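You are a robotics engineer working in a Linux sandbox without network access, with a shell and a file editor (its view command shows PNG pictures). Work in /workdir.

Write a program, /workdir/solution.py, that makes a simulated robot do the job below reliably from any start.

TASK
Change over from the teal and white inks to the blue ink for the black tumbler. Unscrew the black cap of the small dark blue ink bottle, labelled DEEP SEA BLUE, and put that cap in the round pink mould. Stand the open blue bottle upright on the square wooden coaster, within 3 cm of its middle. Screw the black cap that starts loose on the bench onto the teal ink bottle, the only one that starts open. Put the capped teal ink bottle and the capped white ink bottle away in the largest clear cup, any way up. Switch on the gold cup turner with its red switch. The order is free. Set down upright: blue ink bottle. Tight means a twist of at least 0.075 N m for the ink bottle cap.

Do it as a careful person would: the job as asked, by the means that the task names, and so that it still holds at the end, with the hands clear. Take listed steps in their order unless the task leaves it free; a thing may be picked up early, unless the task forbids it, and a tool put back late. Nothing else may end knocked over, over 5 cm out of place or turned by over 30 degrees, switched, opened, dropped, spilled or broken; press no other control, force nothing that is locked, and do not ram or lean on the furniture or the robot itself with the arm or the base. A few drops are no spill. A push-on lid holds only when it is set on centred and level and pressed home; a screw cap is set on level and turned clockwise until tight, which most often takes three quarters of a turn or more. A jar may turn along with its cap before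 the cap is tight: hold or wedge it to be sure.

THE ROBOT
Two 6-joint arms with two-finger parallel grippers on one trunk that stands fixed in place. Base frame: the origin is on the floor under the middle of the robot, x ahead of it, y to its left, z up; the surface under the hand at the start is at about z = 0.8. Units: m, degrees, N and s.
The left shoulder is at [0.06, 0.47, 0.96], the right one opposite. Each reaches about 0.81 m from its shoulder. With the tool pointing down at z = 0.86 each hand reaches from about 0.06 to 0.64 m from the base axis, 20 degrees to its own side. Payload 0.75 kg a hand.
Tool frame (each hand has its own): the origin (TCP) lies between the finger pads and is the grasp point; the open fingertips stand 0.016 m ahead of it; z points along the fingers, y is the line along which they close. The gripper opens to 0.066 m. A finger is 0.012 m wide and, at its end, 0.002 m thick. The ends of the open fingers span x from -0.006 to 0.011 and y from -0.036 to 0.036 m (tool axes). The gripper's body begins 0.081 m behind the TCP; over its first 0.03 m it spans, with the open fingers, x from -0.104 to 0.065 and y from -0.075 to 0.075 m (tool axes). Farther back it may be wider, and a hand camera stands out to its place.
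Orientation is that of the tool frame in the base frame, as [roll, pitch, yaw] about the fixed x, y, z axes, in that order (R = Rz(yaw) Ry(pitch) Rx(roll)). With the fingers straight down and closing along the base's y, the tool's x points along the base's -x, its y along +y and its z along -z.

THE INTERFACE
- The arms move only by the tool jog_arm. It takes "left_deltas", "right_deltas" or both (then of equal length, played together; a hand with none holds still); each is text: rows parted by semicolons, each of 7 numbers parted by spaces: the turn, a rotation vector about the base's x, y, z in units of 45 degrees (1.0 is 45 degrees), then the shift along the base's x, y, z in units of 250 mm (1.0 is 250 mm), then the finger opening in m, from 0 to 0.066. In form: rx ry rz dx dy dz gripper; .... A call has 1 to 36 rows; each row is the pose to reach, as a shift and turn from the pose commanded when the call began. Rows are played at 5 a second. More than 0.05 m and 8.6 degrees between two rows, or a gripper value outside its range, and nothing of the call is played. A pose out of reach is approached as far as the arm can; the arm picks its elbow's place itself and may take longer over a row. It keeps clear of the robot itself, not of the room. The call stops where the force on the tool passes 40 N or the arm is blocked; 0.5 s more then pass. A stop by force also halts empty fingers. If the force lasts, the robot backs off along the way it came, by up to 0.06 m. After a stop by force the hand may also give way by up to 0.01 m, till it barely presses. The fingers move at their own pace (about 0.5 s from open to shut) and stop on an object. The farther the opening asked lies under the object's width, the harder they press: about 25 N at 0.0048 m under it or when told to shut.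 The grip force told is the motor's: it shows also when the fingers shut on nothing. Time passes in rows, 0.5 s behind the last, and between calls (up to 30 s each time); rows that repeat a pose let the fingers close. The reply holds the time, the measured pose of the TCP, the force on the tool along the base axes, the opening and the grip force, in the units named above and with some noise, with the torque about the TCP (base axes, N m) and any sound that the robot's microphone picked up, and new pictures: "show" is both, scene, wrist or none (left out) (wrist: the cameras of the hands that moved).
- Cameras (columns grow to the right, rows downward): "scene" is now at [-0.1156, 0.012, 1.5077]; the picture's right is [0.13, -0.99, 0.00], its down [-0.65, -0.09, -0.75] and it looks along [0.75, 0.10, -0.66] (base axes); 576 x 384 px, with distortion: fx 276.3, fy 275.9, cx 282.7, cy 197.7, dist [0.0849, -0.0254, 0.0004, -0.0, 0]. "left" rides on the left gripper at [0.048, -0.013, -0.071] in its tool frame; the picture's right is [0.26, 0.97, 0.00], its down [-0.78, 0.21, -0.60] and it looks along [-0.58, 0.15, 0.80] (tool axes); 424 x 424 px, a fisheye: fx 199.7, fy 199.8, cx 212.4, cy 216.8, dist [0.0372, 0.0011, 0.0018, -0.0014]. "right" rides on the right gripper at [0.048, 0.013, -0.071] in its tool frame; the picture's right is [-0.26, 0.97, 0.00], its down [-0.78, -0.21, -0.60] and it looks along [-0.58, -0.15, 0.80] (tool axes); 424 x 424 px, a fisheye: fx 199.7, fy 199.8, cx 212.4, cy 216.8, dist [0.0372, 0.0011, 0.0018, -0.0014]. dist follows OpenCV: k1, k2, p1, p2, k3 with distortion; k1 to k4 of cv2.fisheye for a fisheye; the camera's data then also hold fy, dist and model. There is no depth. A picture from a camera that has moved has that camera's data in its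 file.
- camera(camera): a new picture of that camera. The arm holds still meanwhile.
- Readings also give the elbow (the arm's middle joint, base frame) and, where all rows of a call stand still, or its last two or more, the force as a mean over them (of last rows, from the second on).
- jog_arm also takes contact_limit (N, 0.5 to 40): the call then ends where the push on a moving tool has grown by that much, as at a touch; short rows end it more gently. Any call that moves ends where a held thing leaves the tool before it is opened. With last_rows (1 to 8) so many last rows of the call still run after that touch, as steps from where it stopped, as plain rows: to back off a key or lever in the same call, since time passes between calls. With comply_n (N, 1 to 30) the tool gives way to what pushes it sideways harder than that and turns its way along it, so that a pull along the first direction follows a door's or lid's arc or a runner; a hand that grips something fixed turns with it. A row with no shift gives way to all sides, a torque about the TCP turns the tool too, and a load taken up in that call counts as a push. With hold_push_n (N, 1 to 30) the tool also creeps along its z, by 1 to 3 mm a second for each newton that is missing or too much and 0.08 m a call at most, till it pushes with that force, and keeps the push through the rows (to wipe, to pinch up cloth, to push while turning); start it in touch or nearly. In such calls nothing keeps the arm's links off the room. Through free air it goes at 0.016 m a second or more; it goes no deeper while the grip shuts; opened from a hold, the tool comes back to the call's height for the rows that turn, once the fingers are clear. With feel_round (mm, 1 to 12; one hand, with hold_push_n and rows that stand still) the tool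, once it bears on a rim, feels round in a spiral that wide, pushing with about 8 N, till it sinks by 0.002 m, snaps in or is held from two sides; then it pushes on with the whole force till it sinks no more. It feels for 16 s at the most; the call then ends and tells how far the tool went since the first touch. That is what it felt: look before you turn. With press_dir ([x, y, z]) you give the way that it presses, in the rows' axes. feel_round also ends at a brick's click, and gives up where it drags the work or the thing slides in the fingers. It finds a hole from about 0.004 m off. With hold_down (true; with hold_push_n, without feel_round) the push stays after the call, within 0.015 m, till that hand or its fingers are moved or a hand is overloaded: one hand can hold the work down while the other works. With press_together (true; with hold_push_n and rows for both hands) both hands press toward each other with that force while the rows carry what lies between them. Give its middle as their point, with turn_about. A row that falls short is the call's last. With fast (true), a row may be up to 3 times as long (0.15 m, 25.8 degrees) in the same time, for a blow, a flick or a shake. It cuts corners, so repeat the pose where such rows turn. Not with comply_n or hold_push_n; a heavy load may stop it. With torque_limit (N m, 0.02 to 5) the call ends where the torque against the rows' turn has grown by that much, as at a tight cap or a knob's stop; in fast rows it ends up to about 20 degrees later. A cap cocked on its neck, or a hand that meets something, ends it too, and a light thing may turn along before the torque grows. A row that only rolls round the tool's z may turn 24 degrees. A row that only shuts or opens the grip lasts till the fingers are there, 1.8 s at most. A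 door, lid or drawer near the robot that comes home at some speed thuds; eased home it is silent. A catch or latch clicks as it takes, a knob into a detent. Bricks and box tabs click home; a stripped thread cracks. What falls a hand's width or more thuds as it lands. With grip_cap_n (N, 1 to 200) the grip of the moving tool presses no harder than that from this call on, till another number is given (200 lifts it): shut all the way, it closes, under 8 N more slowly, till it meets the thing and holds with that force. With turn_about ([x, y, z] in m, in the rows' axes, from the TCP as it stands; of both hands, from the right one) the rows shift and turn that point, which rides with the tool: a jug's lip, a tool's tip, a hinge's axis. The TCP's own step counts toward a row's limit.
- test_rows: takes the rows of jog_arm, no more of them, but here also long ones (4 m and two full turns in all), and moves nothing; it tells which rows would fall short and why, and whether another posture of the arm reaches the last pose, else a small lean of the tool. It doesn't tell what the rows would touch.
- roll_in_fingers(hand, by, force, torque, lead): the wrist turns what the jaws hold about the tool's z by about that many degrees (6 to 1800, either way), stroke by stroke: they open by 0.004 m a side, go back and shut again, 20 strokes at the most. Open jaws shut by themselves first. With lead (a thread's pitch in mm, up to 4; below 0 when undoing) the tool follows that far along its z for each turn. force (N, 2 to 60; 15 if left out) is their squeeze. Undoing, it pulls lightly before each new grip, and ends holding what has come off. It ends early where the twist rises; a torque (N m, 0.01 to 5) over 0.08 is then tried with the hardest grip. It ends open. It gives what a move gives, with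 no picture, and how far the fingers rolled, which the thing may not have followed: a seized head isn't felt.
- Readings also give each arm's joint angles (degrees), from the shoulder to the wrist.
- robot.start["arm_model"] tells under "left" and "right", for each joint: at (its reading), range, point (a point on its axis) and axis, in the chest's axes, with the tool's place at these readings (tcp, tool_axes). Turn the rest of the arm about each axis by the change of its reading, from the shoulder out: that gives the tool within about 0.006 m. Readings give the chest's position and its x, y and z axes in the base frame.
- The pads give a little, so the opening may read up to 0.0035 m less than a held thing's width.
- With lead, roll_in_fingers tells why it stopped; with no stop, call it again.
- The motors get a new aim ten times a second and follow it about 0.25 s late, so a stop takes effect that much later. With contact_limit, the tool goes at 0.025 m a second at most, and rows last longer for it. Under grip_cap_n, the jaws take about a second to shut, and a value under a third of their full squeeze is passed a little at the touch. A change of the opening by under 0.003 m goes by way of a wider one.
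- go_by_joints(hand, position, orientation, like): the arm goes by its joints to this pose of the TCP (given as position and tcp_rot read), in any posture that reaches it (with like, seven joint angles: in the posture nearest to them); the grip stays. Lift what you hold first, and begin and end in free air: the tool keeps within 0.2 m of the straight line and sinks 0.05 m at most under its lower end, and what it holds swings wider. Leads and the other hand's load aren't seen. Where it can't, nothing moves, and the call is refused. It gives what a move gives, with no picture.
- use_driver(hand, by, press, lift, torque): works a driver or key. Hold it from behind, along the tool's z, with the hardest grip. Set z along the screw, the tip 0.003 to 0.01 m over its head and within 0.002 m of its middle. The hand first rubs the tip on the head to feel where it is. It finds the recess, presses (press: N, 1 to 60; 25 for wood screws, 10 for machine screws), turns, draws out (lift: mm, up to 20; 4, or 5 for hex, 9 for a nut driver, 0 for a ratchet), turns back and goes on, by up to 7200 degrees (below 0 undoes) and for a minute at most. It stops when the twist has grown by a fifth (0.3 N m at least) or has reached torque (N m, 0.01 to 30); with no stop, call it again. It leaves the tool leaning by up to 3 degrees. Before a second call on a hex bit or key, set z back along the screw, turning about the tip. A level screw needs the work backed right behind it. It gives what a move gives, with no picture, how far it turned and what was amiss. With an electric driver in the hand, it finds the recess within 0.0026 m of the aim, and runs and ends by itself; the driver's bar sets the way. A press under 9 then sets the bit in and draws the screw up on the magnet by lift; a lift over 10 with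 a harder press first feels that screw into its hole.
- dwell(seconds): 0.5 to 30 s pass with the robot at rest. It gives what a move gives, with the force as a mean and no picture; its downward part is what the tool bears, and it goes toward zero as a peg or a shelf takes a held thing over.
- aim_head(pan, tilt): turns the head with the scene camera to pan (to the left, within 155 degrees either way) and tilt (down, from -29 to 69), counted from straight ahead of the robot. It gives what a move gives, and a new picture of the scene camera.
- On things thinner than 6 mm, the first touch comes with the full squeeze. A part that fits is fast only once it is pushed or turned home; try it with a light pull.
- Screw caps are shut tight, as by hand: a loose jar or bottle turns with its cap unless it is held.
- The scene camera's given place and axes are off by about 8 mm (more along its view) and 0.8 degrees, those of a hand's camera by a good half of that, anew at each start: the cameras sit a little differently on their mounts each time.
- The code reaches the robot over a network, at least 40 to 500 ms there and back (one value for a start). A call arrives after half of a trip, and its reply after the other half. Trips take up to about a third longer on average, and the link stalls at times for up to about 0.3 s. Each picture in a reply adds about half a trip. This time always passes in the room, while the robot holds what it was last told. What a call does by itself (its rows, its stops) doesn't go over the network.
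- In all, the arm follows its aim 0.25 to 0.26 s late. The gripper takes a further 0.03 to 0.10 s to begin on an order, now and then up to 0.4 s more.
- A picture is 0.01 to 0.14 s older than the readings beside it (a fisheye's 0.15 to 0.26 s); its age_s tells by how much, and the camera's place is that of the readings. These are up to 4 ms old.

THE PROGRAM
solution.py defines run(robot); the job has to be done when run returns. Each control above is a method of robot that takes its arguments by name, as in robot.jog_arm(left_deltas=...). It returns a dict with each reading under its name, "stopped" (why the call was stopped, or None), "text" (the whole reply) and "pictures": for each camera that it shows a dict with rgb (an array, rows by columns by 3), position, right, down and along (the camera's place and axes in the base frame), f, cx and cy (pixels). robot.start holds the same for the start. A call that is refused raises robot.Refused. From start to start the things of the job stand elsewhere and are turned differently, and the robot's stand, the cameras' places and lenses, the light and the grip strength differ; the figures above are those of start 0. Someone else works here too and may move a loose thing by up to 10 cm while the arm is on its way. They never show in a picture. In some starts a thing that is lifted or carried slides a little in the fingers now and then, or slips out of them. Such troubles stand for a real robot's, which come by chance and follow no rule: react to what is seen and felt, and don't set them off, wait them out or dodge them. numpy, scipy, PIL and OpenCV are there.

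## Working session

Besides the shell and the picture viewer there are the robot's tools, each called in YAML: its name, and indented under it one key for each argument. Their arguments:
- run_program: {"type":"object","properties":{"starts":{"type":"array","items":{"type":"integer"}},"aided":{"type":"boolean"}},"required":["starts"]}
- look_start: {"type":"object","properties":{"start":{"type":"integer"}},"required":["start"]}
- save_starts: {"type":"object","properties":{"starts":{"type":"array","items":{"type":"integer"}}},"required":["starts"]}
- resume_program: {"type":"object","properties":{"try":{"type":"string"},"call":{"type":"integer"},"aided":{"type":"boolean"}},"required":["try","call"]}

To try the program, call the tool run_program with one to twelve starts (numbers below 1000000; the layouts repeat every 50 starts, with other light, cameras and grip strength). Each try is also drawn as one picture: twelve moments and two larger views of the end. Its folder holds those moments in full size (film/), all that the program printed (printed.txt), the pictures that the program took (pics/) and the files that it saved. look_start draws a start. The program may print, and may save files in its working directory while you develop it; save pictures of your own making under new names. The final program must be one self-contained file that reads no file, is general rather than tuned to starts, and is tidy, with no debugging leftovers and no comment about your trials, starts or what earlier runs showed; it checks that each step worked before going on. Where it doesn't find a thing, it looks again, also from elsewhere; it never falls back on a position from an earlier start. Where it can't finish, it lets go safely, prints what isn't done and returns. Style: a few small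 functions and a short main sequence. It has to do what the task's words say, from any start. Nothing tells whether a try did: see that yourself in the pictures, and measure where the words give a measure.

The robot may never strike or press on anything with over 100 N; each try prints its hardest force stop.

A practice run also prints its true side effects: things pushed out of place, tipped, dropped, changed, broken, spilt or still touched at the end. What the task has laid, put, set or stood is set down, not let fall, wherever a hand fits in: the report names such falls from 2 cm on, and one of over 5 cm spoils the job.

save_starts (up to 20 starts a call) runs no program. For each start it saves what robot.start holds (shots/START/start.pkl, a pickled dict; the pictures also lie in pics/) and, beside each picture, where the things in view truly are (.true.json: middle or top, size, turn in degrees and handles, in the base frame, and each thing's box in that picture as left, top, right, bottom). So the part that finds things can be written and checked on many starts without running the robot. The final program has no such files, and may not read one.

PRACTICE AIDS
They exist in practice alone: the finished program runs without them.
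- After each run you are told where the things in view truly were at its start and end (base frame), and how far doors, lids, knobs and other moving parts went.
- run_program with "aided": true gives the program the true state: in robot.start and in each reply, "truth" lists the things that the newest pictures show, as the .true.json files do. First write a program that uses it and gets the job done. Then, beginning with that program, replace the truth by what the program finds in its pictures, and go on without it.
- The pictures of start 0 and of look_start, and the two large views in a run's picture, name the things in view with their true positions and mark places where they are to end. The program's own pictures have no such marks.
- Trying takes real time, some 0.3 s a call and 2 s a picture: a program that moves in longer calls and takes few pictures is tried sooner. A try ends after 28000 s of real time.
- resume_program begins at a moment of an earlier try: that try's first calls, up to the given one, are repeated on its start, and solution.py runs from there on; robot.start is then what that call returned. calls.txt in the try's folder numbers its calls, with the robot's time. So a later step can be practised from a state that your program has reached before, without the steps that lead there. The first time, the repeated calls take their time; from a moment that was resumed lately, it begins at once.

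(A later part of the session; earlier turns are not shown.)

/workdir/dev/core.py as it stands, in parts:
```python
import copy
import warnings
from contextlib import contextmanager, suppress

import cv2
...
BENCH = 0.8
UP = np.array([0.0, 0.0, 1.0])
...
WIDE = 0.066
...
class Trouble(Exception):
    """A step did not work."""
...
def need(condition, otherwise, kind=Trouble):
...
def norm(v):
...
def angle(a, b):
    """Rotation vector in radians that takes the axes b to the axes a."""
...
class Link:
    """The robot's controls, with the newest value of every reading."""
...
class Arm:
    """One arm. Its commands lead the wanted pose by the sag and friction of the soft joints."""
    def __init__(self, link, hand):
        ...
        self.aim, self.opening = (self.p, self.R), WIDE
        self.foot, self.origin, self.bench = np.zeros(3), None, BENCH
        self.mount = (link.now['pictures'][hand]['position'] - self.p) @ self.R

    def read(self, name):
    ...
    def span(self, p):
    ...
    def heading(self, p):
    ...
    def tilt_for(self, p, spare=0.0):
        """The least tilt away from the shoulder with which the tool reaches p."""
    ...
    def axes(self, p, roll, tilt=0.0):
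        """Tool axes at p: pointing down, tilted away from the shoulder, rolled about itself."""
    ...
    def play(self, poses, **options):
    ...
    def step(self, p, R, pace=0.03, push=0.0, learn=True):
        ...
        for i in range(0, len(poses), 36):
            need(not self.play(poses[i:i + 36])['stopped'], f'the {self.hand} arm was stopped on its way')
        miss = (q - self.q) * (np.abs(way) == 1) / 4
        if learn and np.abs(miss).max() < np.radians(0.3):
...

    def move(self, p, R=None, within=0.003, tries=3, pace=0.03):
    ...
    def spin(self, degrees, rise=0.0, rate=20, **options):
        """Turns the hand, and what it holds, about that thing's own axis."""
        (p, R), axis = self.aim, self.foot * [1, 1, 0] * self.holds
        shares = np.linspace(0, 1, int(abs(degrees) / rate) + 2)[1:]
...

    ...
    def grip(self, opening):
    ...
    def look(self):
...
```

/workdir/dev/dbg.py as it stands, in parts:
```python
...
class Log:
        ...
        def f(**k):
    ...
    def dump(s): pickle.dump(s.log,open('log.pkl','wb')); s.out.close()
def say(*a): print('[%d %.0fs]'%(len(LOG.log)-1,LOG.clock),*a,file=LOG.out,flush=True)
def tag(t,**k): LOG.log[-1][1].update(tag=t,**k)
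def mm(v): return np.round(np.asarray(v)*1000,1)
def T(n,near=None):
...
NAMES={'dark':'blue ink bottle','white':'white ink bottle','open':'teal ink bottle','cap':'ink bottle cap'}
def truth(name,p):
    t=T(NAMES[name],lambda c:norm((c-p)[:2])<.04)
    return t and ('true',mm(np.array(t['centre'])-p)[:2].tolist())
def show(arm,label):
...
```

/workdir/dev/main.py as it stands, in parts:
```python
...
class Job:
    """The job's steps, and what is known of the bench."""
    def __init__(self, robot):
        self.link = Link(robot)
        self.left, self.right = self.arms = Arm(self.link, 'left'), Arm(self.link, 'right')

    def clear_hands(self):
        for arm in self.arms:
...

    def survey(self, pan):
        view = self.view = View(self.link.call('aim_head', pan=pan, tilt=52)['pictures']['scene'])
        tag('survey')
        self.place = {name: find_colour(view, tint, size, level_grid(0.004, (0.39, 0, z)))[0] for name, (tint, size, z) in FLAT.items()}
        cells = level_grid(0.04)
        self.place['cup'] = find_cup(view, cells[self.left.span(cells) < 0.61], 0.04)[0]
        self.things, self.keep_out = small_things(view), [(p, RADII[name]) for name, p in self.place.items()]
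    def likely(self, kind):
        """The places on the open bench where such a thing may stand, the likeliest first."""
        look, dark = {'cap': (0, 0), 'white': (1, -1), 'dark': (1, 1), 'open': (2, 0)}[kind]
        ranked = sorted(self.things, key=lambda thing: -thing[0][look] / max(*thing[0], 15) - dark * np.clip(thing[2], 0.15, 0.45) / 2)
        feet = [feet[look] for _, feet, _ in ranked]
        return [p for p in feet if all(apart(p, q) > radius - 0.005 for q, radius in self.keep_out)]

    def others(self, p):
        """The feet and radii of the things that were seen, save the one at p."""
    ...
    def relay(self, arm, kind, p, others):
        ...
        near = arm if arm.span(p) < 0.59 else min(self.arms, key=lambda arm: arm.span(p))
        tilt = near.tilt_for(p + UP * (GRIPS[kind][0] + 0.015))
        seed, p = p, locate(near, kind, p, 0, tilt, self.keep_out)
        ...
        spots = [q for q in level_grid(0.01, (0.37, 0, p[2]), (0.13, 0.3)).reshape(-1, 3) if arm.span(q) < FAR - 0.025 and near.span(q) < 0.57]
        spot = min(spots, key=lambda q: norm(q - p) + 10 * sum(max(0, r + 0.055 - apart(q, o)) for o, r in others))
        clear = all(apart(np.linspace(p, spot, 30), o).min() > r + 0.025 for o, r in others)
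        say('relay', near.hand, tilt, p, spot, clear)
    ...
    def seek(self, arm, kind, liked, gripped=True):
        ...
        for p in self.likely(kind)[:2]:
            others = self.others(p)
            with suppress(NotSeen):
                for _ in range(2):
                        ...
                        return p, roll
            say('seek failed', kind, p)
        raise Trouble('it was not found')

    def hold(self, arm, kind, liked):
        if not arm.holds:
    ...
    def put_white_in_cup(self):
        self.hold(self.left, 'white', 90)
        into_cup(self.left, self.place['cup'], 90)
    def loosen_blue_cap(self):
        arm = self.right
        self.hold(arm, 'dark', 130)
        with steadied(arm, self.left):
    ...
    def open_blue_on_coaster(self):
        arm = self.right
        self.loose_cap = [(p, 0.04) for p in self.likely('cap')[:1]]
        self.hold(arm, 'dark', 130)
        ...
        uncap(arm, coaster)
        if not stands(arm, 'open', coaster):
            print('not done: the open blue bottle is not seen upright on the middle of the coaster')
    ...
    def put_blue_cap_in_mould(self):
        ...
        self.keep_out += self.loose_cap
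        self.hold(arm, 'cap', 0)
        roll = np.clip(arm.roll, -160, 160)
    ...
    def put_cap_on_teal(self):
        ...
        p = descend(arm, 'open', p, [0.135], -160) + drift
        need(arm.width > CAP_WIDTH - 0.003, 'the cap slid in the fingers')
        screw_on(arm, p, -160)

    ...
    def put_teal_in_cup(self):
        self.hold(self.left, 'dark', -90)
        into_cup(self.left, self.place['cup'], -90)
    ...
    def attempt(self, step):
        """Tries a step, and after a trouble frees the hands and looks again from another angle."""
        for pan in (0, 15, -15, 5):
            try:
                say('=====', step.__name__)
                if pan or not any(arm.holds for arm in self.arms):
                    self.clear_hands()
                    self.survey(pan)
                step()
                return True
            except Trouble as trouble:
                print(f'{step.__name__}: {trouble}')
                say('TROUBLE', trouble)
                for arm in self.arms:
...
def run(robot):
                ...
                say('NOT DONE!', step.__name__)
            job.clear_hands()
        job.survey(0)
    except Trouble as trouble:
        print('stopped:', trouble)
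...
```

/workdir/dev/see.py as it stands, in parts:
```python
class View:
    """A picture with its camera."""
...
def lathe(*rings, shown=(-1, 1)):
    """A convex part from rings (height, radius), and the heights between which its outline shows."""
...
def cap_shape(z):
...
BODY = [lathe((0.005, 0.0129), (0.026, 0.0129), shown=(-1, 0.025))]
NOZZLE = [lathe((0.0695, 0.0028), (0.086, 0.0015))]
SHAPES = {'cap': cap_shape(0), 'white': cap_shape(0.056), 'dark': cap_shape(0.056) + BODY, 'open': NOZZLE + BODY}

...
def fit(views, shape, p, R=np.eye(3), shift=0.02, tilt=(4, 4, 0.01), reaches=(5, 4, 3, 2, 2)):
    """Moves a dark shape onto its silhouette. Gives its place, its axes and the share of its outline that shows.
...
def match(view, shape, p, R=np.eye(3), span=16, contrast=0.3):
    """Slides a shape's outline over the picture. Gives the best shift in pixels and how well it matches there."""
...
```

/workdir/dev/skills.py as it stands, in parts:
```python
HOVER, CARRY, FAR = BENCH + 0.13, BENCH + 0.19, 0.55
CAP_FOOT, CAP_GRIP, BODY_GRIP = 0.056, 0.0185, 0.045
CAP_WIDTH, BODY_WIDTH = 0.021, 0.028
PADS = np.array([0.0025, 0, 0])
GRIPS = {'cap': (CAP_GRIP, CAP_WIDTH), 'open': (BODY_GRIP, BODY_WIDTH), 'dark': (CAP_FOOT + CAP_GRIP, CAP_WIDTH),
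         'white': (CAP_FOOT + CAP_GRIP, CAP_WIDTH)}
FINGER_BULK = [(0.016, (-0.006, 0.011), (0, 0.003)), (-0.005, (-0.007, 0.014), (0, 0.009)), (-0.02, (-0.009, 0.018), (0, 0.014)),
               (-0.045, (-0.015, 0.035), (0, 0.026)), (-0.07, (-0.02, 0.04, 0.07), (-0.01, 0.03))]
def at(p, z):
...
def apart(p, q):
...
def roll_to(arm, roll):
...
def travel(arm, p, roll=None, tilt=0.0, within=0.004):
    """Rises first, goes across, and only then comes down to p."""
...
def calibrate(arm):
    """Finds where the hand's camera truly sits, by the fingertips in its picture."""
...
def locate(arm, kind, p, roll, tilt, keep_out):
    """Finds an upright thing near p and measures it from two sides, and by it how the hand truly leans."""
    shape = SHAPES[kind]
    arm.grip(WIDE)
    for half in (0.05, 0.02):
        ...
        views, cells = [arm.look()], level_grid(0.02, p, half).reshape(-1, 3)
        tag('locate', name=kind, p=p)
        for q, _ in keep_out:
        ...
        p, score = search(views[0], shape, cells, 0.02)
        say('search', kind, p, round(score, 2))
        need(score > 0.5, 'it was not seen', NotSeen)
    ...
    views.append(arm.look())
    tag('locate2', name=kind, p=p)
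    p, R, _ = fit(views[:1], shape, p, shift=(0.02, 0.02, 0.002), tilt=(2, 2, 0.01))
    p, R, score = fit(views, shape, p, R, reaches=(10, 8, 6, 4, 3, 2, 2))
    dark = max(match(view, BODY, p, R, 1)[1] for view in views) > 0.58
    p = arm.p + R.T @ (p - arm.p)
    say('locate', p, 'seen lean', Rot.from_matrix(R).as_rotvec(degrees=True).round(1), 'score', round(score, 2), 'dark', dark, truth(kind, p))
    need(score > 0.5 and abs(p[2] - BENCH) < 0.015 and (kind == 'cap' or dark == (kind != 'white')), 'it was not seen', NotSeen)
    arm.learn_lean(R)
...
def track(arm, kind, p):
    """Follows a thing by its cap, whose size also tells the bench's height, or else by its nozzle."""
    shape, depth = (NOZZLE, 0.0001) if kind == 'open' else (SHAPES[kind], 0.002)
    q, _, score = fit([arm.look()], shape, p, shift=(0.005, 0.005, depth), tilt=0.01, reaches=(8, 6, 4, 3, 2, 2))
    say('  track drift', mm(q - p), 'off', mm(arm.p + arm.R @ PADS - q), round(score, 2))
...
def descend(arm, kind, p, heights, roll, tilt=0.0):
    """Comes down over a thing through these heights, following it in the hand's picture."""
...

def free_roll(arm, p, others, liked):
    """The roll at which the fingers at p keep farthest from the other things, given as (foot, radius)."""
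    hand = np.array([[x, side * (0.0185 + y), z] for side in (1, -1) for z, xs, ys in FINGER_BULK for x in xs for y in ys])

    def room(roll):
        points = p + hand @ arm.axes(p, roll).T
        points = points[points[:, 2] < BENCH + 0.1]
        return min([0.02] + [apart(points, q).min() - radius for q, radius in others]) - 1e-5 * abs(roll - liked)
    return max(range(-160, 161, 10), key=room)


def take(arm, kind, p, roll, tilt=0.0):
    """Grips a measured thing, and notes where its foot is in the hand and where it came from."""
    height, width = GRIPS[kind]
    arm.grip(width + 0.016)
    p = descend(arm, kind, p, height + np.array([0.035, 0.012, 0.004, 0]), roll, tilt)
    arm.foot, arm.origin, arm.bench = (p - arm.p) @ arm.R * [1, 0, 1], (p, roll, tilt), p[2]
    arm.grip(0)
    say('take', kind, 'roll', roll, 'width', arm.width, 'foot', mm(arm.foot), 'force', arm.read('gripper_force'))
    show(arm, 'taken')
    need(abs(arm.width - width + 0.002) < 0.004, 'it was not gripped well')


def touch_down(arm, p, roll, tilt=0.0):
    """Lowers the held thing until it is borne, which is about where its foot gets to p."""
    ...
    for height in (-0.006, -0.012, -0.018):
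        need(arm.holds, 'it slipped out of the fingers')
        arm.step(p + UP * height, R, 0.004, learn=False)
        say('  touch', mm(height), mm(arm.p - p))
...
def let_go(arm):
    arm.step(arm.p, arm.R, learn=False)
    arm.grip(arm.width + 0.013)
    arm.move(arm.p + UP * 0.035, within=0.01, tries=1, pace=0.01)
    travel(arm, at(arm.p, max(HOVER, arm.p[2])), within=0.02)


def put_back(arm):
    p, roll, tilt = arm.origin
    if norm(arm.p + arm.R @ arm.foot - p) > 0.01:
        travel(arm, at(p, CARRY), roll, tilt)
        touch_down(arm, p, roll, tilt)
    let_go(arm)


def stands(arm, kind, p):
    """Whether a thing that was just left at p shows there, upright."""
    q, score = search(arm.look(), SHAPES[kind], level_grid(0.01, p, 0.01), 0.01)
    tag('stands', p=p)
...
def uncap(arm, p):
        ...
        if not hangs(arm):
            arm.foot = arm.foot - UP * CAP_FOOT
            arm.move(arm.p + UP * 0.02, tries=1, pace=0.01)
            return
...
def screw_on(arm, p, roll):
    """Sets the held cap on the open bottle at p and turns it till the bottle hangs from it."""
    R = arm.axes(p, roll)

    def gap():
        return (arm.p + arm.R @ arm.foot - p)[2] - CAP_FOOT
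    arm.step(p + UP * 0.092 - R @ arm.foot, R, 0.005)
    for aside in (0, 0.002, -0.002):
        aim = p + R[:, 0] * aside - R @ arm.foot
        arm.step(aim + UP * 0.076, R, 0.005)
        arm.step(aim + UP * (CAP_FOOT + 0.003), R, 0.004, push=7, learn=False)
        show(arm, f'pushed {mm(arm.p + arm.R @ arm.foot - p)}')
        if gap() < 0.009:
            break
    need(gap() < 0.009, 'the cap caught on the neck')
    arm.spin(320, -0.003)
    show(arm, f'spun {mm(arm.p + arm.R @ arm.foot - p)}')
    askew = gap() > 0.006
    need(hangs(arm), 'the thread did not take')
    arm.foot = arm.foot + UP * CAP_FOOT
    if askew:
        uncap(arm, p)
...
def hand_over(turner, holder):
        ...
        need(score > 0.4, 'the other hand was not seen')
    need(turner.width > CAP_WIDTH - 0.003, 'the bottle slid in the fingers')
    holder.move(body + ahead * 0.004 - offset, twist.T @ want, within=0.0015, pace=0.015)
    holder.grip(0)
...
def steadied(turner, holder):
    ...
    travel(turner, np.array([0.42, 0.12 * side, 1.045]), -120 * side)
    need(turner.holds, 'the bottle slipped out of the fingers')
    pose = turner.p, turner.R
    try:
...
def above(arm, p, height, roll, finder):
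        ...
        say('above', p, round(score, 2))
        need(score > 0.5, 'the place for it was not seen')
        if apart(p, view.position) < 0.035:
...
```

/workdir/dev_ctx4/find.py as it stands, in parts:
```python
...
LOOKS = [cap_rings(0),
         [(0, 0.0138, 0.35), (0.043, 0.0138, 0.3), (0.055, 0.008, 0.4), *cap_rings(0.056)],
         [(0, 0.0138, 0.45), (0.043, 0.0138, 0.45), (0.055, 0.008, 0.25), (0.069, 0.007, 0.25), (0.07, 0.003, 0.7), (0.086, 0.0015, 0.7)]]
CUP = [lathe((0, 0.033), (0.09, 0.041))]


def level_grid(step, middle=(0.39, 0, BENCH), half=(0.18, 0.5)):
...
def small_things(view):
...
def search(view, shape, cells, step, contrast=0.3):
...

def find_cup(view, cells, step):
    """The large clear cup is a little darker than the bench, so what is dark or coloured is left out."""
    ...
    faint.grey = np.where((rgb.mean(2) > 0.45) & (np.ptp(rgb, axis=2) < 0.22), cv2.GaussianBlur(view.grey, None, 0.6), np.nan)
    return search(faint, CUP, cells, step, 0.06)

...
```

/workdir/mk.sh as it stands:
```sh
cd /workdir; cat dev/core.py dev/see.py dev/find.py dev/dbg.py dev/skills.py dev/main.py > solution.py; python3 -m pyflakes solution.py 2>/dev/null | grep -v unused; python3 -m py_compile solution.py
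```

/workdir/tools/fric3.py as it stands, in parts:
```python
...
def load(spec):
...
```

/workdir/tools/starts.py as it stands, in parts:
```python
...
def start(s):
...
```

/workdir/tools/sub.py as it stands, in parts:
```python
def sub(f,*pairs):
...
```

```bash
cd /workdir
python3 -c "
import pickle;s=pickle.load(open('runs/025_start21/log.pkl','rb'))[0][2];print(s['arm_model']['left']['range'])"
cd tools; python3 - <<'E'
from sub import sub
import re
sub('core.py',
("self.foot, self.origin, self.bench = np.zeros(3), None, BENCH","self.load, self.gripped, self.foot, self.origin, self.bench = None, 0.0, np.zeros(3), None, BENCH"),
("(p, R), axis = self.aim, self.foot * [1, 1, 0] * self.holds","(p, R), axis = self.aim, np.clip(self.foot, 0, [0.004, 0, 0]) * self.holds"),
("import warnings\n","import warnings\nfrom collections import namedtuple\n"),
("""            need(not self.play(poses[i:i + 36])['stopped'], f'the {self.hand} arm was stopped on its way')
""","""            stopped = self.play(poses[i:i + 36])['stopped']
            need(not stopped, stopped)
"""))
sub('see.py',("""NOZZLE = [lathe((0.0695, 0.0028), (0.086, 0.0015))]
SHAPES = {'cap': cap_shape(0), 'white': cap_shape(0.056), 'dark': cap_shape(0.056) + BODY, 'open': NOZZLE + BODY}""",
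'''CUP, CUP_WALL = ([lathe((0, 0.033), (0.09, 0.041), shown=(-1, top))] for top in (1, 0.085))
CAP_FOOT, CAP_WIDTH, BODY_WIDTH = 0.056, 0.021, 0.028

# The black part that a thing is known by, whether its body is dark (1) or white (-1), which of the LOOKS it has
# from afar, and the TCP's height and the width with which it is gripped.
Kind = namedtuple('Kind', 'mark dark look height width')
CAP = Kind(cap_shape(0), 0, 0, 0.0185, CAP_WIDTH)
WHITE = Kind(cap_shape(CAP_FOOT), -1, 1, CAP_FOOT + CAP.height, CAP_WIDTH)
DARK = WHITE._replace(dark=1)
OPEN = Kind([lathe((0.0695, 0.0028), (0.086, 0.0015))], 1, 2, 0.045, BODY_WIDTH)'''))
sub('find.py',("CUP = [lathe((0, 0.033), (0.09, 0.041))]\n",""),
("def find_cup(view, cells, step):","def find_cup(view, cells, step, shape=CUP):"),
("search(faint, CUP, cells, step, 0.06)","search(faint, shape, cells, step, 0.06)"))
sub('dbg.py',("    t=T(NAMES[name],","    t=T(NAMES[kn(name)],"),("def truth(","def kn(k): return ['cap','white' if k.dark<0 else 'dark','open'][k.look]\ndef truth("))
sub('skills.py',
("""CAP_FOOT, CAP_GRIP, BODY_GRIP = 0.056, 0.0185, 0.045
CAP_WIDTH, BODY_WIDTH = 0.021, 0.028
""",""),
("""GRIPS = {'cap': (CAP_GRIP, CAP_WIDTH), 'open': (BODY_GRIP, BODY_WIDTH), 'dark': (CAP_FOOT + CAP_GRIP, CAP_WIDTH),
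         'white': (CAP_FOOT + CAP_GRIP, CAP_WIDTH)}
""",""),
("    shape = SHAPES[kind]\n    arm.grip(WIDE)","    shape = kind.mark + BODY * (kind.dark > 0)\n    arm.grip(WIDE)"),
("tag('locate', name=kind, p=p)","tag('locate', name=kn(kind), p=p)"),
("tag('locate2', name=kind, p=p)","tag('locate2', name=kn(kind), p=p)"),
("say('search', kind, p,","say('search', kn(kind), p,"),
("""    dark = max(match(view, BODY, p, R, 1)[1] for view in views) > 0.58
""","""    marked, body = (max(match(view, part, p, R, 1)[1] for view in views) for part in (kind.mark, BODY))
"""),
("'dark', dark, truth(kind, p))","'mark', round(marked, 2), 'body', round(body, 2), kn(kind), truth(kind, p))"),
("need(score > 0.5 and abs(p[2] - BENCH) < 0.015 and (kind == 'cap' or dark == (kind != 'white')), 'it was not seen', NotSeen)",
 "need(score > 0.5 and marked > 0.6 and kind.dark * (body - 0.58) >= 0 and abs(p[2] - BENCH) < 0.02, 'it was not seen', NotSeen)"),
("""    \"\"\"Follows a thing by its cap, whose size also tells the bench's height, or else by its nozzle.\"\"\"
    shape, depth = (NOZZLE, 0.0001) if kind == 'open' else (SHAPES[kind], 0.002)
    q, _, score = fit([arm.look()], shape, p,""","""    \"\"\"Follows a thing by its mark. A cap's size also tells the bench's height; a nozzle is too thin for that.\"\"\"
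    depth = 0.0001 if kind is OPEN else 0.002
    q, _, score = fit([arm.look()], kind.mark, p,"""),
("""    height, width = GRIPS[kind]
    arm.grip(width + 0.016)
    p = descend(arm, kind, p, height + np.array([0.035, 0.012, 0.004, 0]), roll, tilt)
    arm.foot, arm.origin, arm.bench = (p - arm.p) @ arm.R * [1, 0, 1], (p, roll, tilt), p[2]
    arm.grip(0)
    say('take', kind, 'roll',""","""    arm.grip(kind.width + 0.016)
    p = descend(arm, kind, p, kind.height + np.array([0.035, 0.012, 0.004, 0]), roll, tilt)
    arm.foot, arm.origin, arm.bench = (p - arm.p) @ arm.R * [1, 0, 1], (p, roll, tilt), p[2]
    arm.load, arm.gripped = kind, arm.grip(0)
    say('take', kn(kind), 'roll',"""),
("""    need(abs(arm.width - width + 0.002) < 0.004, 'it was not gripped well')
""","""    need(abs(arm.width - kind.width + 0.002) < 0.004, 'it was not gripped well')


def check_grip(arm):
    need(abs(arm.width - arm.gripped) < 0.003, 'it slid in the fingers')
"""),
("""    arm.grip(arm.width + 0.013)
""","""    arm.grip(arm.width + 0.013)
    arm.load = None
"""),
("""        travel(arm, at(p, CARRY), roll, tilt)
""","""        travel(arm, at(p, CARRY), roll, tilt)
        if arm.width < arm.gripped - 0.005:
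            arm.foot, arm.gripped = arm.foot + UP * 0.012, arm.width
"""),
("search(arm.look(), SHAPES[kind], level_grid(0.01, p, 0.01), 0.01)","search(arm.look(), kind.mark + BODY * (kind.dark > 0), level_grid(0.01, p, 0.01), 0.01)"),
("            arm.foot = arm.foot - UP * CAP_FOOT\n","            arm.load, arm.foot = CAP, arm.foot - UP * CAP_FOOT\n"),
("""    arm.step(p + UP * 0.092 - R @ arm.foot, R, 0.005)
    for aside in (0, 0.002, -0.002):
        aim = p + R[:, 0] * aside - R @ arm.foot
        arm.step(aim + UP * 0.076, R, 0.005)
        arm.step(aim + UP * (CAP_FOOT + 0.003), R, 0.004, push=7, learn=False)
        show(arm, f'pushed {mm(arm.p + arm.R @ arm.foot - p)}')
        if gap() < 0.009:
            break
    need(gap() < 0.009, 'the cap caught on the neck')
""","""    check_grip(arm)
    arm.step(seat + UP * 0.036, R, 0.005)
    for height in (0.022, 0.019, 0.017):
        arm.step(seat + UP * height, R, 0.004)
        say('  near', mm(arm.p - seat))
        if apart(arm.p, seat) < 0.001:
            break
    for height, push, most in ((0.007, 0, 0.0115), (0.002, 7, 0.009)):
        arm.step(seat + UP * height, R, 0.004, push, learn=False)
        show(arm, f'pushed {mm(arm.p - seat)}')
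        need(arm.p[2] - seat[2] < most, 'the cap caught on the neck')
"""),
("""    R = arm.axes(p, roll)

    def gap():
        return (arm.p + arm.R @ arm.foot - p)[2] - CAP_FOOT
""","""    R = arm.axes(p, roll)
    seat = p + UP * CAP_FOOT - R @ arm.foot
"""),
("    askew = gap() > 0.006\n","    askew = arm.p[2] - seat[2] > 0.006\n"),
("    arm.foot = arm.foot + UP * CAP_FOOT\n","    arm.load, arm.foot = DARK, arm.foot + UP * CAP_FOOT\n"),
("    need(turner.width > CAP_WIDTH - 0.003, 'the bottle slid in the fingers')\n","    check_grip(turner)\n"),
("    need(turner.holds, 'the bottle slipped out of the fingers')\n","    check_grip(turner)\n"),
("""        need(arm.holds, 'it slipped out of the fingers')
        view = arm.look()""","""        check_grip(arm)
        view = arm.look()"""),
("need(score > 0.5, 'the place for it was not seen')","need(score > 0.68, 'the place for it was not seen')"),
("def stands(arm, kind, p):",'''def grip_place(kind):
    """How far from its foot a lying thing is gripped, and its radius there."""
    return (0.032, BODY_WIDTH / 2) if kind.dark else (0.007, CAP_WIDTH / 2)


def laid(kind, yaw):
    """The same thing lying with its top toward yaw. Its foot is now the point of the bench under the grip."""
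    (along, radius), R = grip_place(kind), Rot.from_euler('ZY', [yaw, 90], degrees=True)
    mark = [(R.apply(corners - UP * along) + UP * radius, (-1, 1)) for corners, _ in kind.mark]
    return kind._replace(mark=mark, height=0.018, width=2 * radius)


def take_lying(arm, kind, p):
    """Finds a thing that lies near p and grips it from above, with its top on the side of the camera."""
    roll = 0
    arm.grip(WIDE)
    for half in (0.05, 0, 0):
        travel(arm, at(p, HOVER), roll)
        view, cells = arm.look(), level_grid(0.05, at(p, arm.bench), half)
        tag('lying', p=p, name=kn(kind))
        _, yaw, p = max((score, yaw, p) for yaw in range(0, 360, 15) for p, score in [search(view, laid(kind, yaw).mark, cells, 0.05)])
        p, R, score = fit([view], laid(kind, yaw).mark, p, shift=(0.01, 0.01, 0.002), tilt=(0.01, 0.01, 10))
        yaw += np.degrees(angle(R, np.eye(3))[2])
        roll = np.clip((arm.heading(p) - yaw) % 360 - 180, -170, 170)
        say('lying', p, round(yaw), 'roll', round(roll), round(_, 2), round(score, 2))
        need(score > 0.6, 'it was not seen lying', NotSeen)
    roll_to(arm, roll)
    take(arm, laid(kind, yaw), p, roll, arm.tilt_for(p + UP * 0.02))
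    arm.load = kind


def stand_up(arm, spot):
    """Lays the held thing at this spot, grips it anew with the hand at a slant, and rolls it upright."""
    along, radius = grip_place(arm.load)
    travel(arm, at(arm.p, HOVER))
    travel(arm, at(spot, HOVER), 0)
    touch_down(arm, spot, 0)
    arm.step(arm.p, arm.R, learn=False)
    gripped, R = at(arm.p + arm.R @ arm.foot, spot[2] + radius), arm.axes(spot, 0, 45)
    arm.grip(2 * radius + 0.008)
    arm.move(arm.p + UP * 0.006, tries=1)
    arm.move(gripped - R @ [0.005, 0, 0.007], R, within=0.002, pace=0.01)
    arm.foot, arm.origin = (gripped + arm.axes(spot, 0, 90)[:, 2] * along - arm.p) @ arm.R * [1, 0, 1], (spot, 174, 45)
    arm.grip(0)
    show(arm, f'slanted {mm(gripped - R @ [0.005, 0, 0.007] - arm.p)}')
    check_grip(arm)
    travel(arm, at(spot, HOVER), 174, 45)
    touch_down(arm, spot, 174, 45)
    show(arm, 'stood up')
    let_go(arm)
    show(arm, 'left')


def stands(arm, kind, p):'''),
("def free_roll(",'''def crowding(points, others, margin):
    """How far these points come within a margin of the other things, given as (foot, radius)."""
    return sum(max(0, radius + margin - np.min(apart(points, q))) for q, radius in others)


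def free_roll('''),
("""    \"\"\"The roll at which the fingers at p keep farthest from the other things, given as (foot, radius).\"\"\"""","""    \"\"\"The roll at which the fingers at p keep farthest from the other things.\"\"\""""),
("""    def room(roll):
        points = p + hand @ arm.axes(p, roll).T
        points = points[points[:, 2] < BENCH + 0.1]
        return min([0.02] + [apart(points, q).min() - radius for q, radius in others]) - 1e-5 * abs(roll - liked)
    return max(range(-160, 161, 10), key=room)
""","""    hand = hand[p[2] - hand[:, 2] < BENCH + 0.1]
    return min(range(-160, 161, 10), key=lambda roll: crowding(p + hand @ arm.axes(p, roll).T, others, 0.02) + 1e-5 * abs(roll - liked))
"""),
("for x in xs for y in ys])\n\n","for x in xs for y in ys])\n"),
)
s=open('/workdir/dev/main.py').read()
for a,b in (("'white', 90","WHITE, 90"),("arm, 'dark'","arm, DARK"),("left, 'dark'","left, DARK"),("arm, 'cap'","arm, CAP"),("arm, 'open'","arm, OPEN"),("likely('cap')","likely(CAP)"),("GRIPS[kind][0]","kind.height"),("'seek failed', kind,","'seek failed', kn(kind),")):
    assert a in s,a; s=s.replace(a,b)
open('/workdir/dev/main.py','w').write(s)
sub('main.py',
("find_cup(view, cells[self.left.span(cells) < 0.61], 0.04)[0]","find_cup(view, cells[self.left.span(cells) < 0.61], 0.04, CUP_WALL)[0]"),
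("        look, dark = {'cap': (0, 0), 'white': (1, -1), 'dark': (1, 1), 'open': (2, 0)}[kind]\n","        look, dark = kind.look, kind.dark * (kind is not OPEN)\n"),
("norm(q - p) + 10 * sum(max(0, r + 0.055 - apart(q, o)) for o, r in others))","norm(q - p) + 10 * crowding(q, others, 0.055))"),
("all(apart(np.linspace(p, spot, 30), o).min() > r + 0.025 for o, r in others)","not crowding(np.linspace(p, spot, 30), others, 0.025)"),
("[p for p in feet if all(apart(p, q) > radius - 0.005 for q, radius in self.keep_out)]","[p for p in feet if not crowding(p, self.keep_out, -0.005)]"),
("        need(arm.width > CAP_WIDTH - 0.003, 'the cap slid in the fingers')\n",""),
("Arm(self.link, 'right')\n","Arm(self.link, 'right')\n        self.dropped, self.unmoved, self.loose_cap = None, [], []\n"),
("""                put_back(arm)
""","""                put_back(arm)
            if arm.load:
                self.dropped, arm.load = (arm.load, arm.p), None
"""),
("            others = self.others(p)\n","            others = self.unmoved = self.others(p)\n"),
("    def hold(self,",'''    def recover(self):
        """Looks for a thing that slipped out of the fingers, and stands it up again if it lies."""
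        kind, lost_at = self.dropped
        unmoved = [(q, radius) for q, radius in self.unmoved if radius < 0.05]
        strays = [feet[0] for _, feet, _ in self.things if not crowding(feet[0], unmoved, 0.012)]
        say('strays', np.round(strays, 3).tolist())
        for p in sorted(strays, key=lambda p: apart(p, lost_at))[:3] + [at(lost_at, BENCH)]:
            arm = min(self.arms, key=lambda arm: arm.span(p))
            with suppress(NotSeen):
                self.clear_hands()
                take_lying(arm, kind, p)
                spots = [q for q in level_grid(0.02, (0.37, 0, arm.bench), (0.1, 0.4)).reshape(-1, 3) if 0.36 < arm.span(q) < 0.52]
                spot = min(spots, key=lambda q: apart(q, p) + 10 * crowding(np.linspace(q, q + 0.3 * (arm.shoulder - q), 9), self.unmoved, 0.08))
                say('spot', spot)
                stand_up(arm, spot)
                self.dropped = None
                return

    def hold(self,'''),
("""                if pan or not any(arm.holds for arm in self.arms):
                    self.clear_hands()
                    self.survey(pan)
                step()
""","""                if pan or not any(arm.holds for arm in self.arms):
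                    self.survey(pan)
                if self.dropped:
                    self.recover()
                    self.survey(pan)
                step()
                self.dropped = None
"""),
("    def survey(self, pan):\n","    def survey(self, pan):\n        self.clear_hands()\n"),
("for pan in (0, 15, -15, 5):","for pan in (0, 15, -15, 5, -5):"),
("            job.clear_hands()\n        job.survey(0)","            job.clear_hands()\n            job.dropped = None\n        job.survey(0)"),
)
E
cd ..; cat > dev/t_drop.py <<'E'


def run(robot):
    robot = Log(robot); job = Job(robot)
    rng = np.random.default_rng(int(abs(robot.start['left_position'][0]) * 1e5))
    try:
        for arm in job.arms: calibrate(arm)
        for arm, kind, liked in ((job.left, CAP, -160), (job.right, DARK, 130), (job.left, WHITE, 90)):
            first = [1]
            def step():
                job.hold(arm, kind, liked)
                if first:
                    first.pop(); travel(arm, arm.p + [rng.uniform(0, .05), rng.uniform(-.03, .03), rng.uniform(.08, .16)], rng.uniform(-150, 150))
                    arm.move(arm.p, arm.axes(arm.p, arm.roll, rng.uniform(5, 25)))
                    arm.grip(.04); arm.grip(0); raise Trouble('test drop')
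                say('RETAKEN!', kn(kind)); put_back(arm)
            job.attempt(step); job.dropped = None
        job.survey(0)
    except Trouble as trouble:
        say('GAVE UP!', trouble)
    finally:
        robot.dump()
E
sh mk.sh; cat dev/t_drop.py >> solution.py; python3 - <<'E'
import sys,pickle,time; sys.path.insert(0,'/workdir')
from solution import *
import solution
L=pickle.load(open('/workdir/runs/025_start21/log.pkl','rb'))
for i in (45,46,47,79,80):
    if L[i][1].get('tag')=='survey': print(i,[(np.round(f[0][:2],3).tolist(),np.round(g).tolist()) for g,f,b in small_things(View(L[i][2]['pictures']['scene']))])
link=Link.__new__(Link); link.now=dict(L[0][2]); a=Arm(link,'right')
for n,k,r in L[:77]: link.now.update(r)
v=View(L[76][2]['pictures']['right']); t=time.time()
cells=level_grid(.05,np.array([.25,-.23,.8]),.05)
print(sorted(((round(s,2),yaw,p.round(3).tolist()) for yaw in range(0,360,15) for p,s in [search(v,laid(DARK,yaw).mark,cells,.05)]),reverse=True)[:4],time.time()-t)
E
```

```text
[[-175.0, 175.0], [-104.0, 70.0], [0.0, 0.0], [2.0, 178.0], [-175.0, 175.0], [-105.0, 126.0], [-175.0, 175.0]]
79 [([0.462, -0.026], [26.0, 30.0, 32.0]), ([0.333, 0.045], [24.0, 17.0, 14.0]), ([0.498, 0.073], [18.0, 28.0, 21.0]), ([0.246, -0.238], [13.0, -3.0, 13.0]), ([0.314, -0.373], [-8.0, -16.0, 8.0])]
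[(np.float64(0.91), 225, [0.251, -0.228, 0.8]), (np.float64(0.9), 210, [0.257, -0.236, 0.8]), (np.float64(0.73), 105, [0.281, -0.259, 0.8]), (np.float64(0.66), 90, [0.271, -0.259, 0.8])] 1.1523034572601318
```

```bash
cd /workdir; ls; wc -l dev/*.py; cat mk.sh; cat dev/core.py
```

```text
__pycache__
dev
dev_ctx4
mk.sh
pics
runs
shots
solution.py
start0
tools
view
  104 dev/arm.py
   38 dev/base.py
   85 dev/cam.py
  228 dev/core.py
   39 dev/dbg.py
   27 dev/e1.py
   29 dev/e10.py
   57 dev/e11.py
   27 dev/e12.py
   36 dev/e13.py
   39 dev/e14.py
   16 dev/e2.py
   19 dev/e3.py
   17 dev/e4.py
   14 dev/e5.py
   14 dev/e6.py
   16 dev/e7.py
   14 dev/e8.py
   37 dev/e9.py
  102 dev/find.py
   21 dev/kin.py
  228 dev/main.py
  139 dev/see.py
  392 dev/skills.py
   22 dev/t_drop.py
 1760 total
cd /workdir; cat dev/core.py dev/see.py dev/find.py dev/dbg.py dev/skills.py dev/main.py > solution.py; python3 -m pyflakes solution.py 2>/dev/null | grep -v unused; python3 -m py_compile solution.py
import copy
import warnings
from collections import namedtuple
from contextlib import contextmanager, suppress

import cv2
import numpy as np
from scipy.spatial.transform import Rotation as Rot

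BENCH = 0.8
UP = np.array([0.0, 0.0, 1.0])
LEVEL = np.eye(3)[:2]
WIDE = 0.066

WRIST, REACH = 0.2, 0.58
JOINTS = [0, 1, 3, 4, 5, 6]
STIFFNESS = np.array([43, 265, 227, 10, 37, 10.4])
SLACK = np.radians([0.13, 0.4, 0.4, 0.08, 0.13, 0.12])
SAG = np.radians([0, -0.1, -0.38, 0, 0, 0])


class Trouble(Exception):
    """A step did not work."""


class NotSeen(Trouble):
    """A thing is not where it was looked for."""


def need(condition, otherwise, kind=Trouble):
    if not condition:
        raise kind(otherwise)


def norm(v):
    return np.linalg.norm(v, axis=-1)


def turn(vector):
    """Rotation matrix of a rotation vector in degrees."""
    return Rot.from_rotvec(vector, degrees=True).as_matrix()


def angle(a, b):
    """Rotation vector in radians that takes the axes b to the axes a."""
    return Rot.from_matrix(a @ b.T).as_rotvec()


def between(start, end, pace, degrees):
    """Even steps from one pose to another, none of them longer than asked."""
    shift, twist = end[0] - start[0], np.degrees(angle(end[1], start[1]))
    count = int(np.ceil(max(norm(shift) / pace, norm(twist) / degrees, 1)))
    return [(start[0] + t * shift, turn(t * twist) @ start[1]) for t in np.arange(1, count + 1) / count]


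class Link:
    """The robot's controls, with the newest value of every reading."""

    def __init__(self, robot):
        self.robot, self.now = robot, dict(robot.start)

    def call(self, control, **arguments):
        try:
            reply = getattr(self.robot, control)(**arguments)
        except self.robot.Refused as refusal:
            raise Trouble(f'{control} was refused: {refusal}')
        self.now.update(reply)
        return reply


class Arm:
    """One arm. Its commands lead the wanted pose by the sag and friction of the soft joints."""

    def __init__(self, link, hand):
        self.link, self.hand = link, hand
        model, chest = link.now['arm_model'][hand], link.now['chest position']
        self.zero = np.radians(model['at'])[JOINTS]
        self.points = np.array(model['point'])[JOINTS] + chest
        self.hinges = np.array(model['axis'])[JOINTS]
        self.hinges /= norm(self.hinges)[:, None]
        self.tool = np.array(model['tcp']) + chest, Rot.from_matrix(np.array(model['tool_axes']).T).as_matrix()
        self.shoulder = self.points[1]
        self.slack, self.sag = SLACK.copy(), SAG.copy()
        self.lean = np.zeros(3)
        self.aim, self.opening = (self.p, self.R), WIDE
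        self.load, self.gripped, self.foot, self.origin, self.bench = None, 0.0, np.zeros(3), None, BENCH
        self.mount = (link.now['pictures'][hand]['position'] - self.p) @ self.R

    def read(self, name):
        return np.array(self.link.now[f'{self.hand}_{name}'])

    @property
    def p(self):
        return self.read('position')

    @property
    def R(self):
        return self.leaning(self.p) @ Rot.from_euler('xyz', self.read('tcp_rot'), degrees=True).as_matrix()

    @property
    def width(self):
        return float(self.read('gripper_width'))

    @property
    def holds(self):
        return self.opening == 0 and self.width > 0.005

    @property
    def q(self):
        return self.solve(self.p, self.R, np.radians(self.read('joint angles'))[JOINTS])

    @property
    def roll(self):
        """The wrist's turn about the tool's z, clockwise seen from behind."""
        return np.degrees(self.q[5]) * np.sign(self.hinges[5] @ self.tool[1][:, 2])

    def span(self, p):
        return norm((p - self.shoulder)[..., :2])

    def heading(self, p):
        return np.degrees(np.arctan2(*(p - self.shoulder)[1::-1]))

    def leaning(self, p):
        """The turn from the tool's axes as read to its true ones. It swings round with the arm."""
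        return turn(turn(UP * self.heading(p)) @ self.lean)

    def learn_lean(self, R):
        """Takes note that something upright is seen with the axes R."""
        self.lean = np.degrees(angle(R.T @ self.leaning(self.p), np.eye(3))) @ turn(UP * self.heading(self.p))

    def tilt_for(self, p, spare=0.0):
        """The least tilt away from the shoulder with which the tool reaches p."""
        tilts = np.radians(np.arange(61))
        wrist = np.hypot(self.span(p) - WRIST * np.sin(tilts), p[2] - self.shoulder[2] + WRIST * np.cos(tilts))
        need(wrist.min() <= REACH, f'a place is too far for the {self.hand} arm')
        return float(np.argmax(wrist <= max(REACH - spare, wrist.min())))

    def axes(self, p, roll, tilt=0.0):
        """Tool axes at p: pointing down, tilted away from the shoulder, rolled about itself."""
        return Rot.from_euler('ZYZ', [self.heading(p), 180 - tilt, roll], degrees=True).as_matrix()

    def forward(self, q):
        R, t, hinges, points = np.eye(3), np.zeros(3), [], []
        for hinge, point, Q in zip(self.hinges, self.points, turn(self.hinges * np.degrees(q - self.zero)[:, None])):
            hinges.append(R @ hinge)
            points.append(R @ point + t)
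            t, R = t + R @ (point - Q @ point), R @ Q
        p = R @ self.tool[0] + t
        return p, R @ self.tool[1], np.vstack([np.cross(hinges, p - points).T, np.transpose(hinges)])

    def solve(self, p, R, q):
        R = self.leaning(p).T @ R
        for _ in range(30):
            p0, R0, J = self.forward(q)
            error = np.r_[p - p0, angle(R, R0)]
            if np.abs(error).max() < 1e-6:
                break
            step = np.linalg.solve(J.T @ J + 1e-6 * np.eye(6), J.T @ error)
            q = q + step * min(1, 0.3 / np.abs(step).max())
        return q

    def lead(self, q, way, push=0.0):
        """The command that brings joints going this way to q, where the tool pushes down with so many newtons."""
        p, R, J = self.forward(q)
        load = np.radians([0, self.span(p - WRIST * R[:, 2]), 0, 0, 0, 0])
        return self.forward(q + self.sag - 2.7 * load + way * (self.slack + 1.7 * load) - push * J[2] / STIFFNESS)[:2]

    def play(self, poses, **options):
        p0, R0 = self.aim
        rows = [[*np.degrees(angle(R, R0)) / 45, *(p - p0) / 0.25, self.opening] for p, R in poses]
        options[self.hand + '_deltas'] = '; '.join(' '.join(f'{v:.6f}' for v in row) for row in rows)
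        reply = self.link.call('jog_arm', **options)
        self.aim = self.lead(self.q, 0) if reply['stopped'] else poses[-1]
        return reply

    def step(self, p, R, pace=0.03, push=0.0, learn=True):
        path, poses, way = [self.q], [], np.zeros(6)
        for pose in between((self.p, self.R), (p, R), pace, 6):
            path.append(self.solve(*pose, path[-1]))
        for i, q in enumerate(path):
            ahead = (path[min(i + 2, len(path) - 1)] - path[max(min(i - 1, len(path) - 4), 0)]) / np.radians(0.05)
            way = way + np.clip(np.clip(ahead, -1, 1) - way, -0.7, 0.7)
            poses.append(self.lead(q, way, push * (i > 0)))
        way = np.clip(ahead, -1, 1)
        poses += [self.lead(q, way, push)] * 2 + [self.lead(q, way * (1 if push else 0.3), push)]
        poses = [pose for a, b in zip([self.aim] + poses, poses) for pose in between(a, b, 0.048, 8.3)]
        for i in range(0, len(poses), 36):
            stopped = self.play(poses[i:i + 36])['stopped']
            need(not stopped, stopped)
        miss = (q - self.q) * (np.abs(way) == 1) / 4
        if learn and np.abs(miss).max() < np.radians(0.3):
            self.sag = np.clip(self.sag + miss, SAG - SLACK, SAG + SLACK)
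            self.slack = np.clip(self.slack + miss * way, 0.2 * SLACK, 2 * SLACK)

    def move(self, p, R=None, within=0.003, tries=3, pace=0.03):
        R = self.R if R is None else R
        for _ in range(tries):
            self.step(p, R, pace)
            if norm(self.p - p) < within and norm(angle(self.R, R)) < 0.015:
                break

    def spin(self, degrees, rise=0.0, rate=20, **options):
        """Turns the hand, and what it holds, about that thing's own axis."""
        (p, R), axis = self.aim, np.clip(self.foot, 0, [0.004, 0, 0]) * self.holds
        shares = np.linspace(0, 1, int(abs(degrees) / rate) + 2)[1:]
        turns = [(p + UP * rise * t + (R - Q) @ axis, Q) for t, Q in zip(shares, R @ turn(np.outer(shares, UP * degrees)))]
        return self.play(turns + turns[-1:], **options)

    def swing(self, p, R, like):
        """Goes by the joints, for a change of posture in free air."""
        R = self.leaning(p).T @ R
        with warnings.catch_warnings():
            warnings.simplefilter('ignore')
            orientation = Rot.from_matrix(R).as_euler('xyz', degrees=True).tolist()
        self.link.call('go_by_joints', hand=self.hand, position=p.tolist(), orientation=orientation, like=like)
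        self.aim = p, R

    def grip(self, opening):
        if opening != self.opening:
            self.opening = opening
            self.play([self.aim] * 4)
        return self.width

    def look(self):
        view = View(self.link.call('camera', camera=self.hand)['pictures'][self.hand])
        view.position, view.axes = self.p + self.R @ self.mount, self.leaning(self.p) @ view.axes
        return view
```

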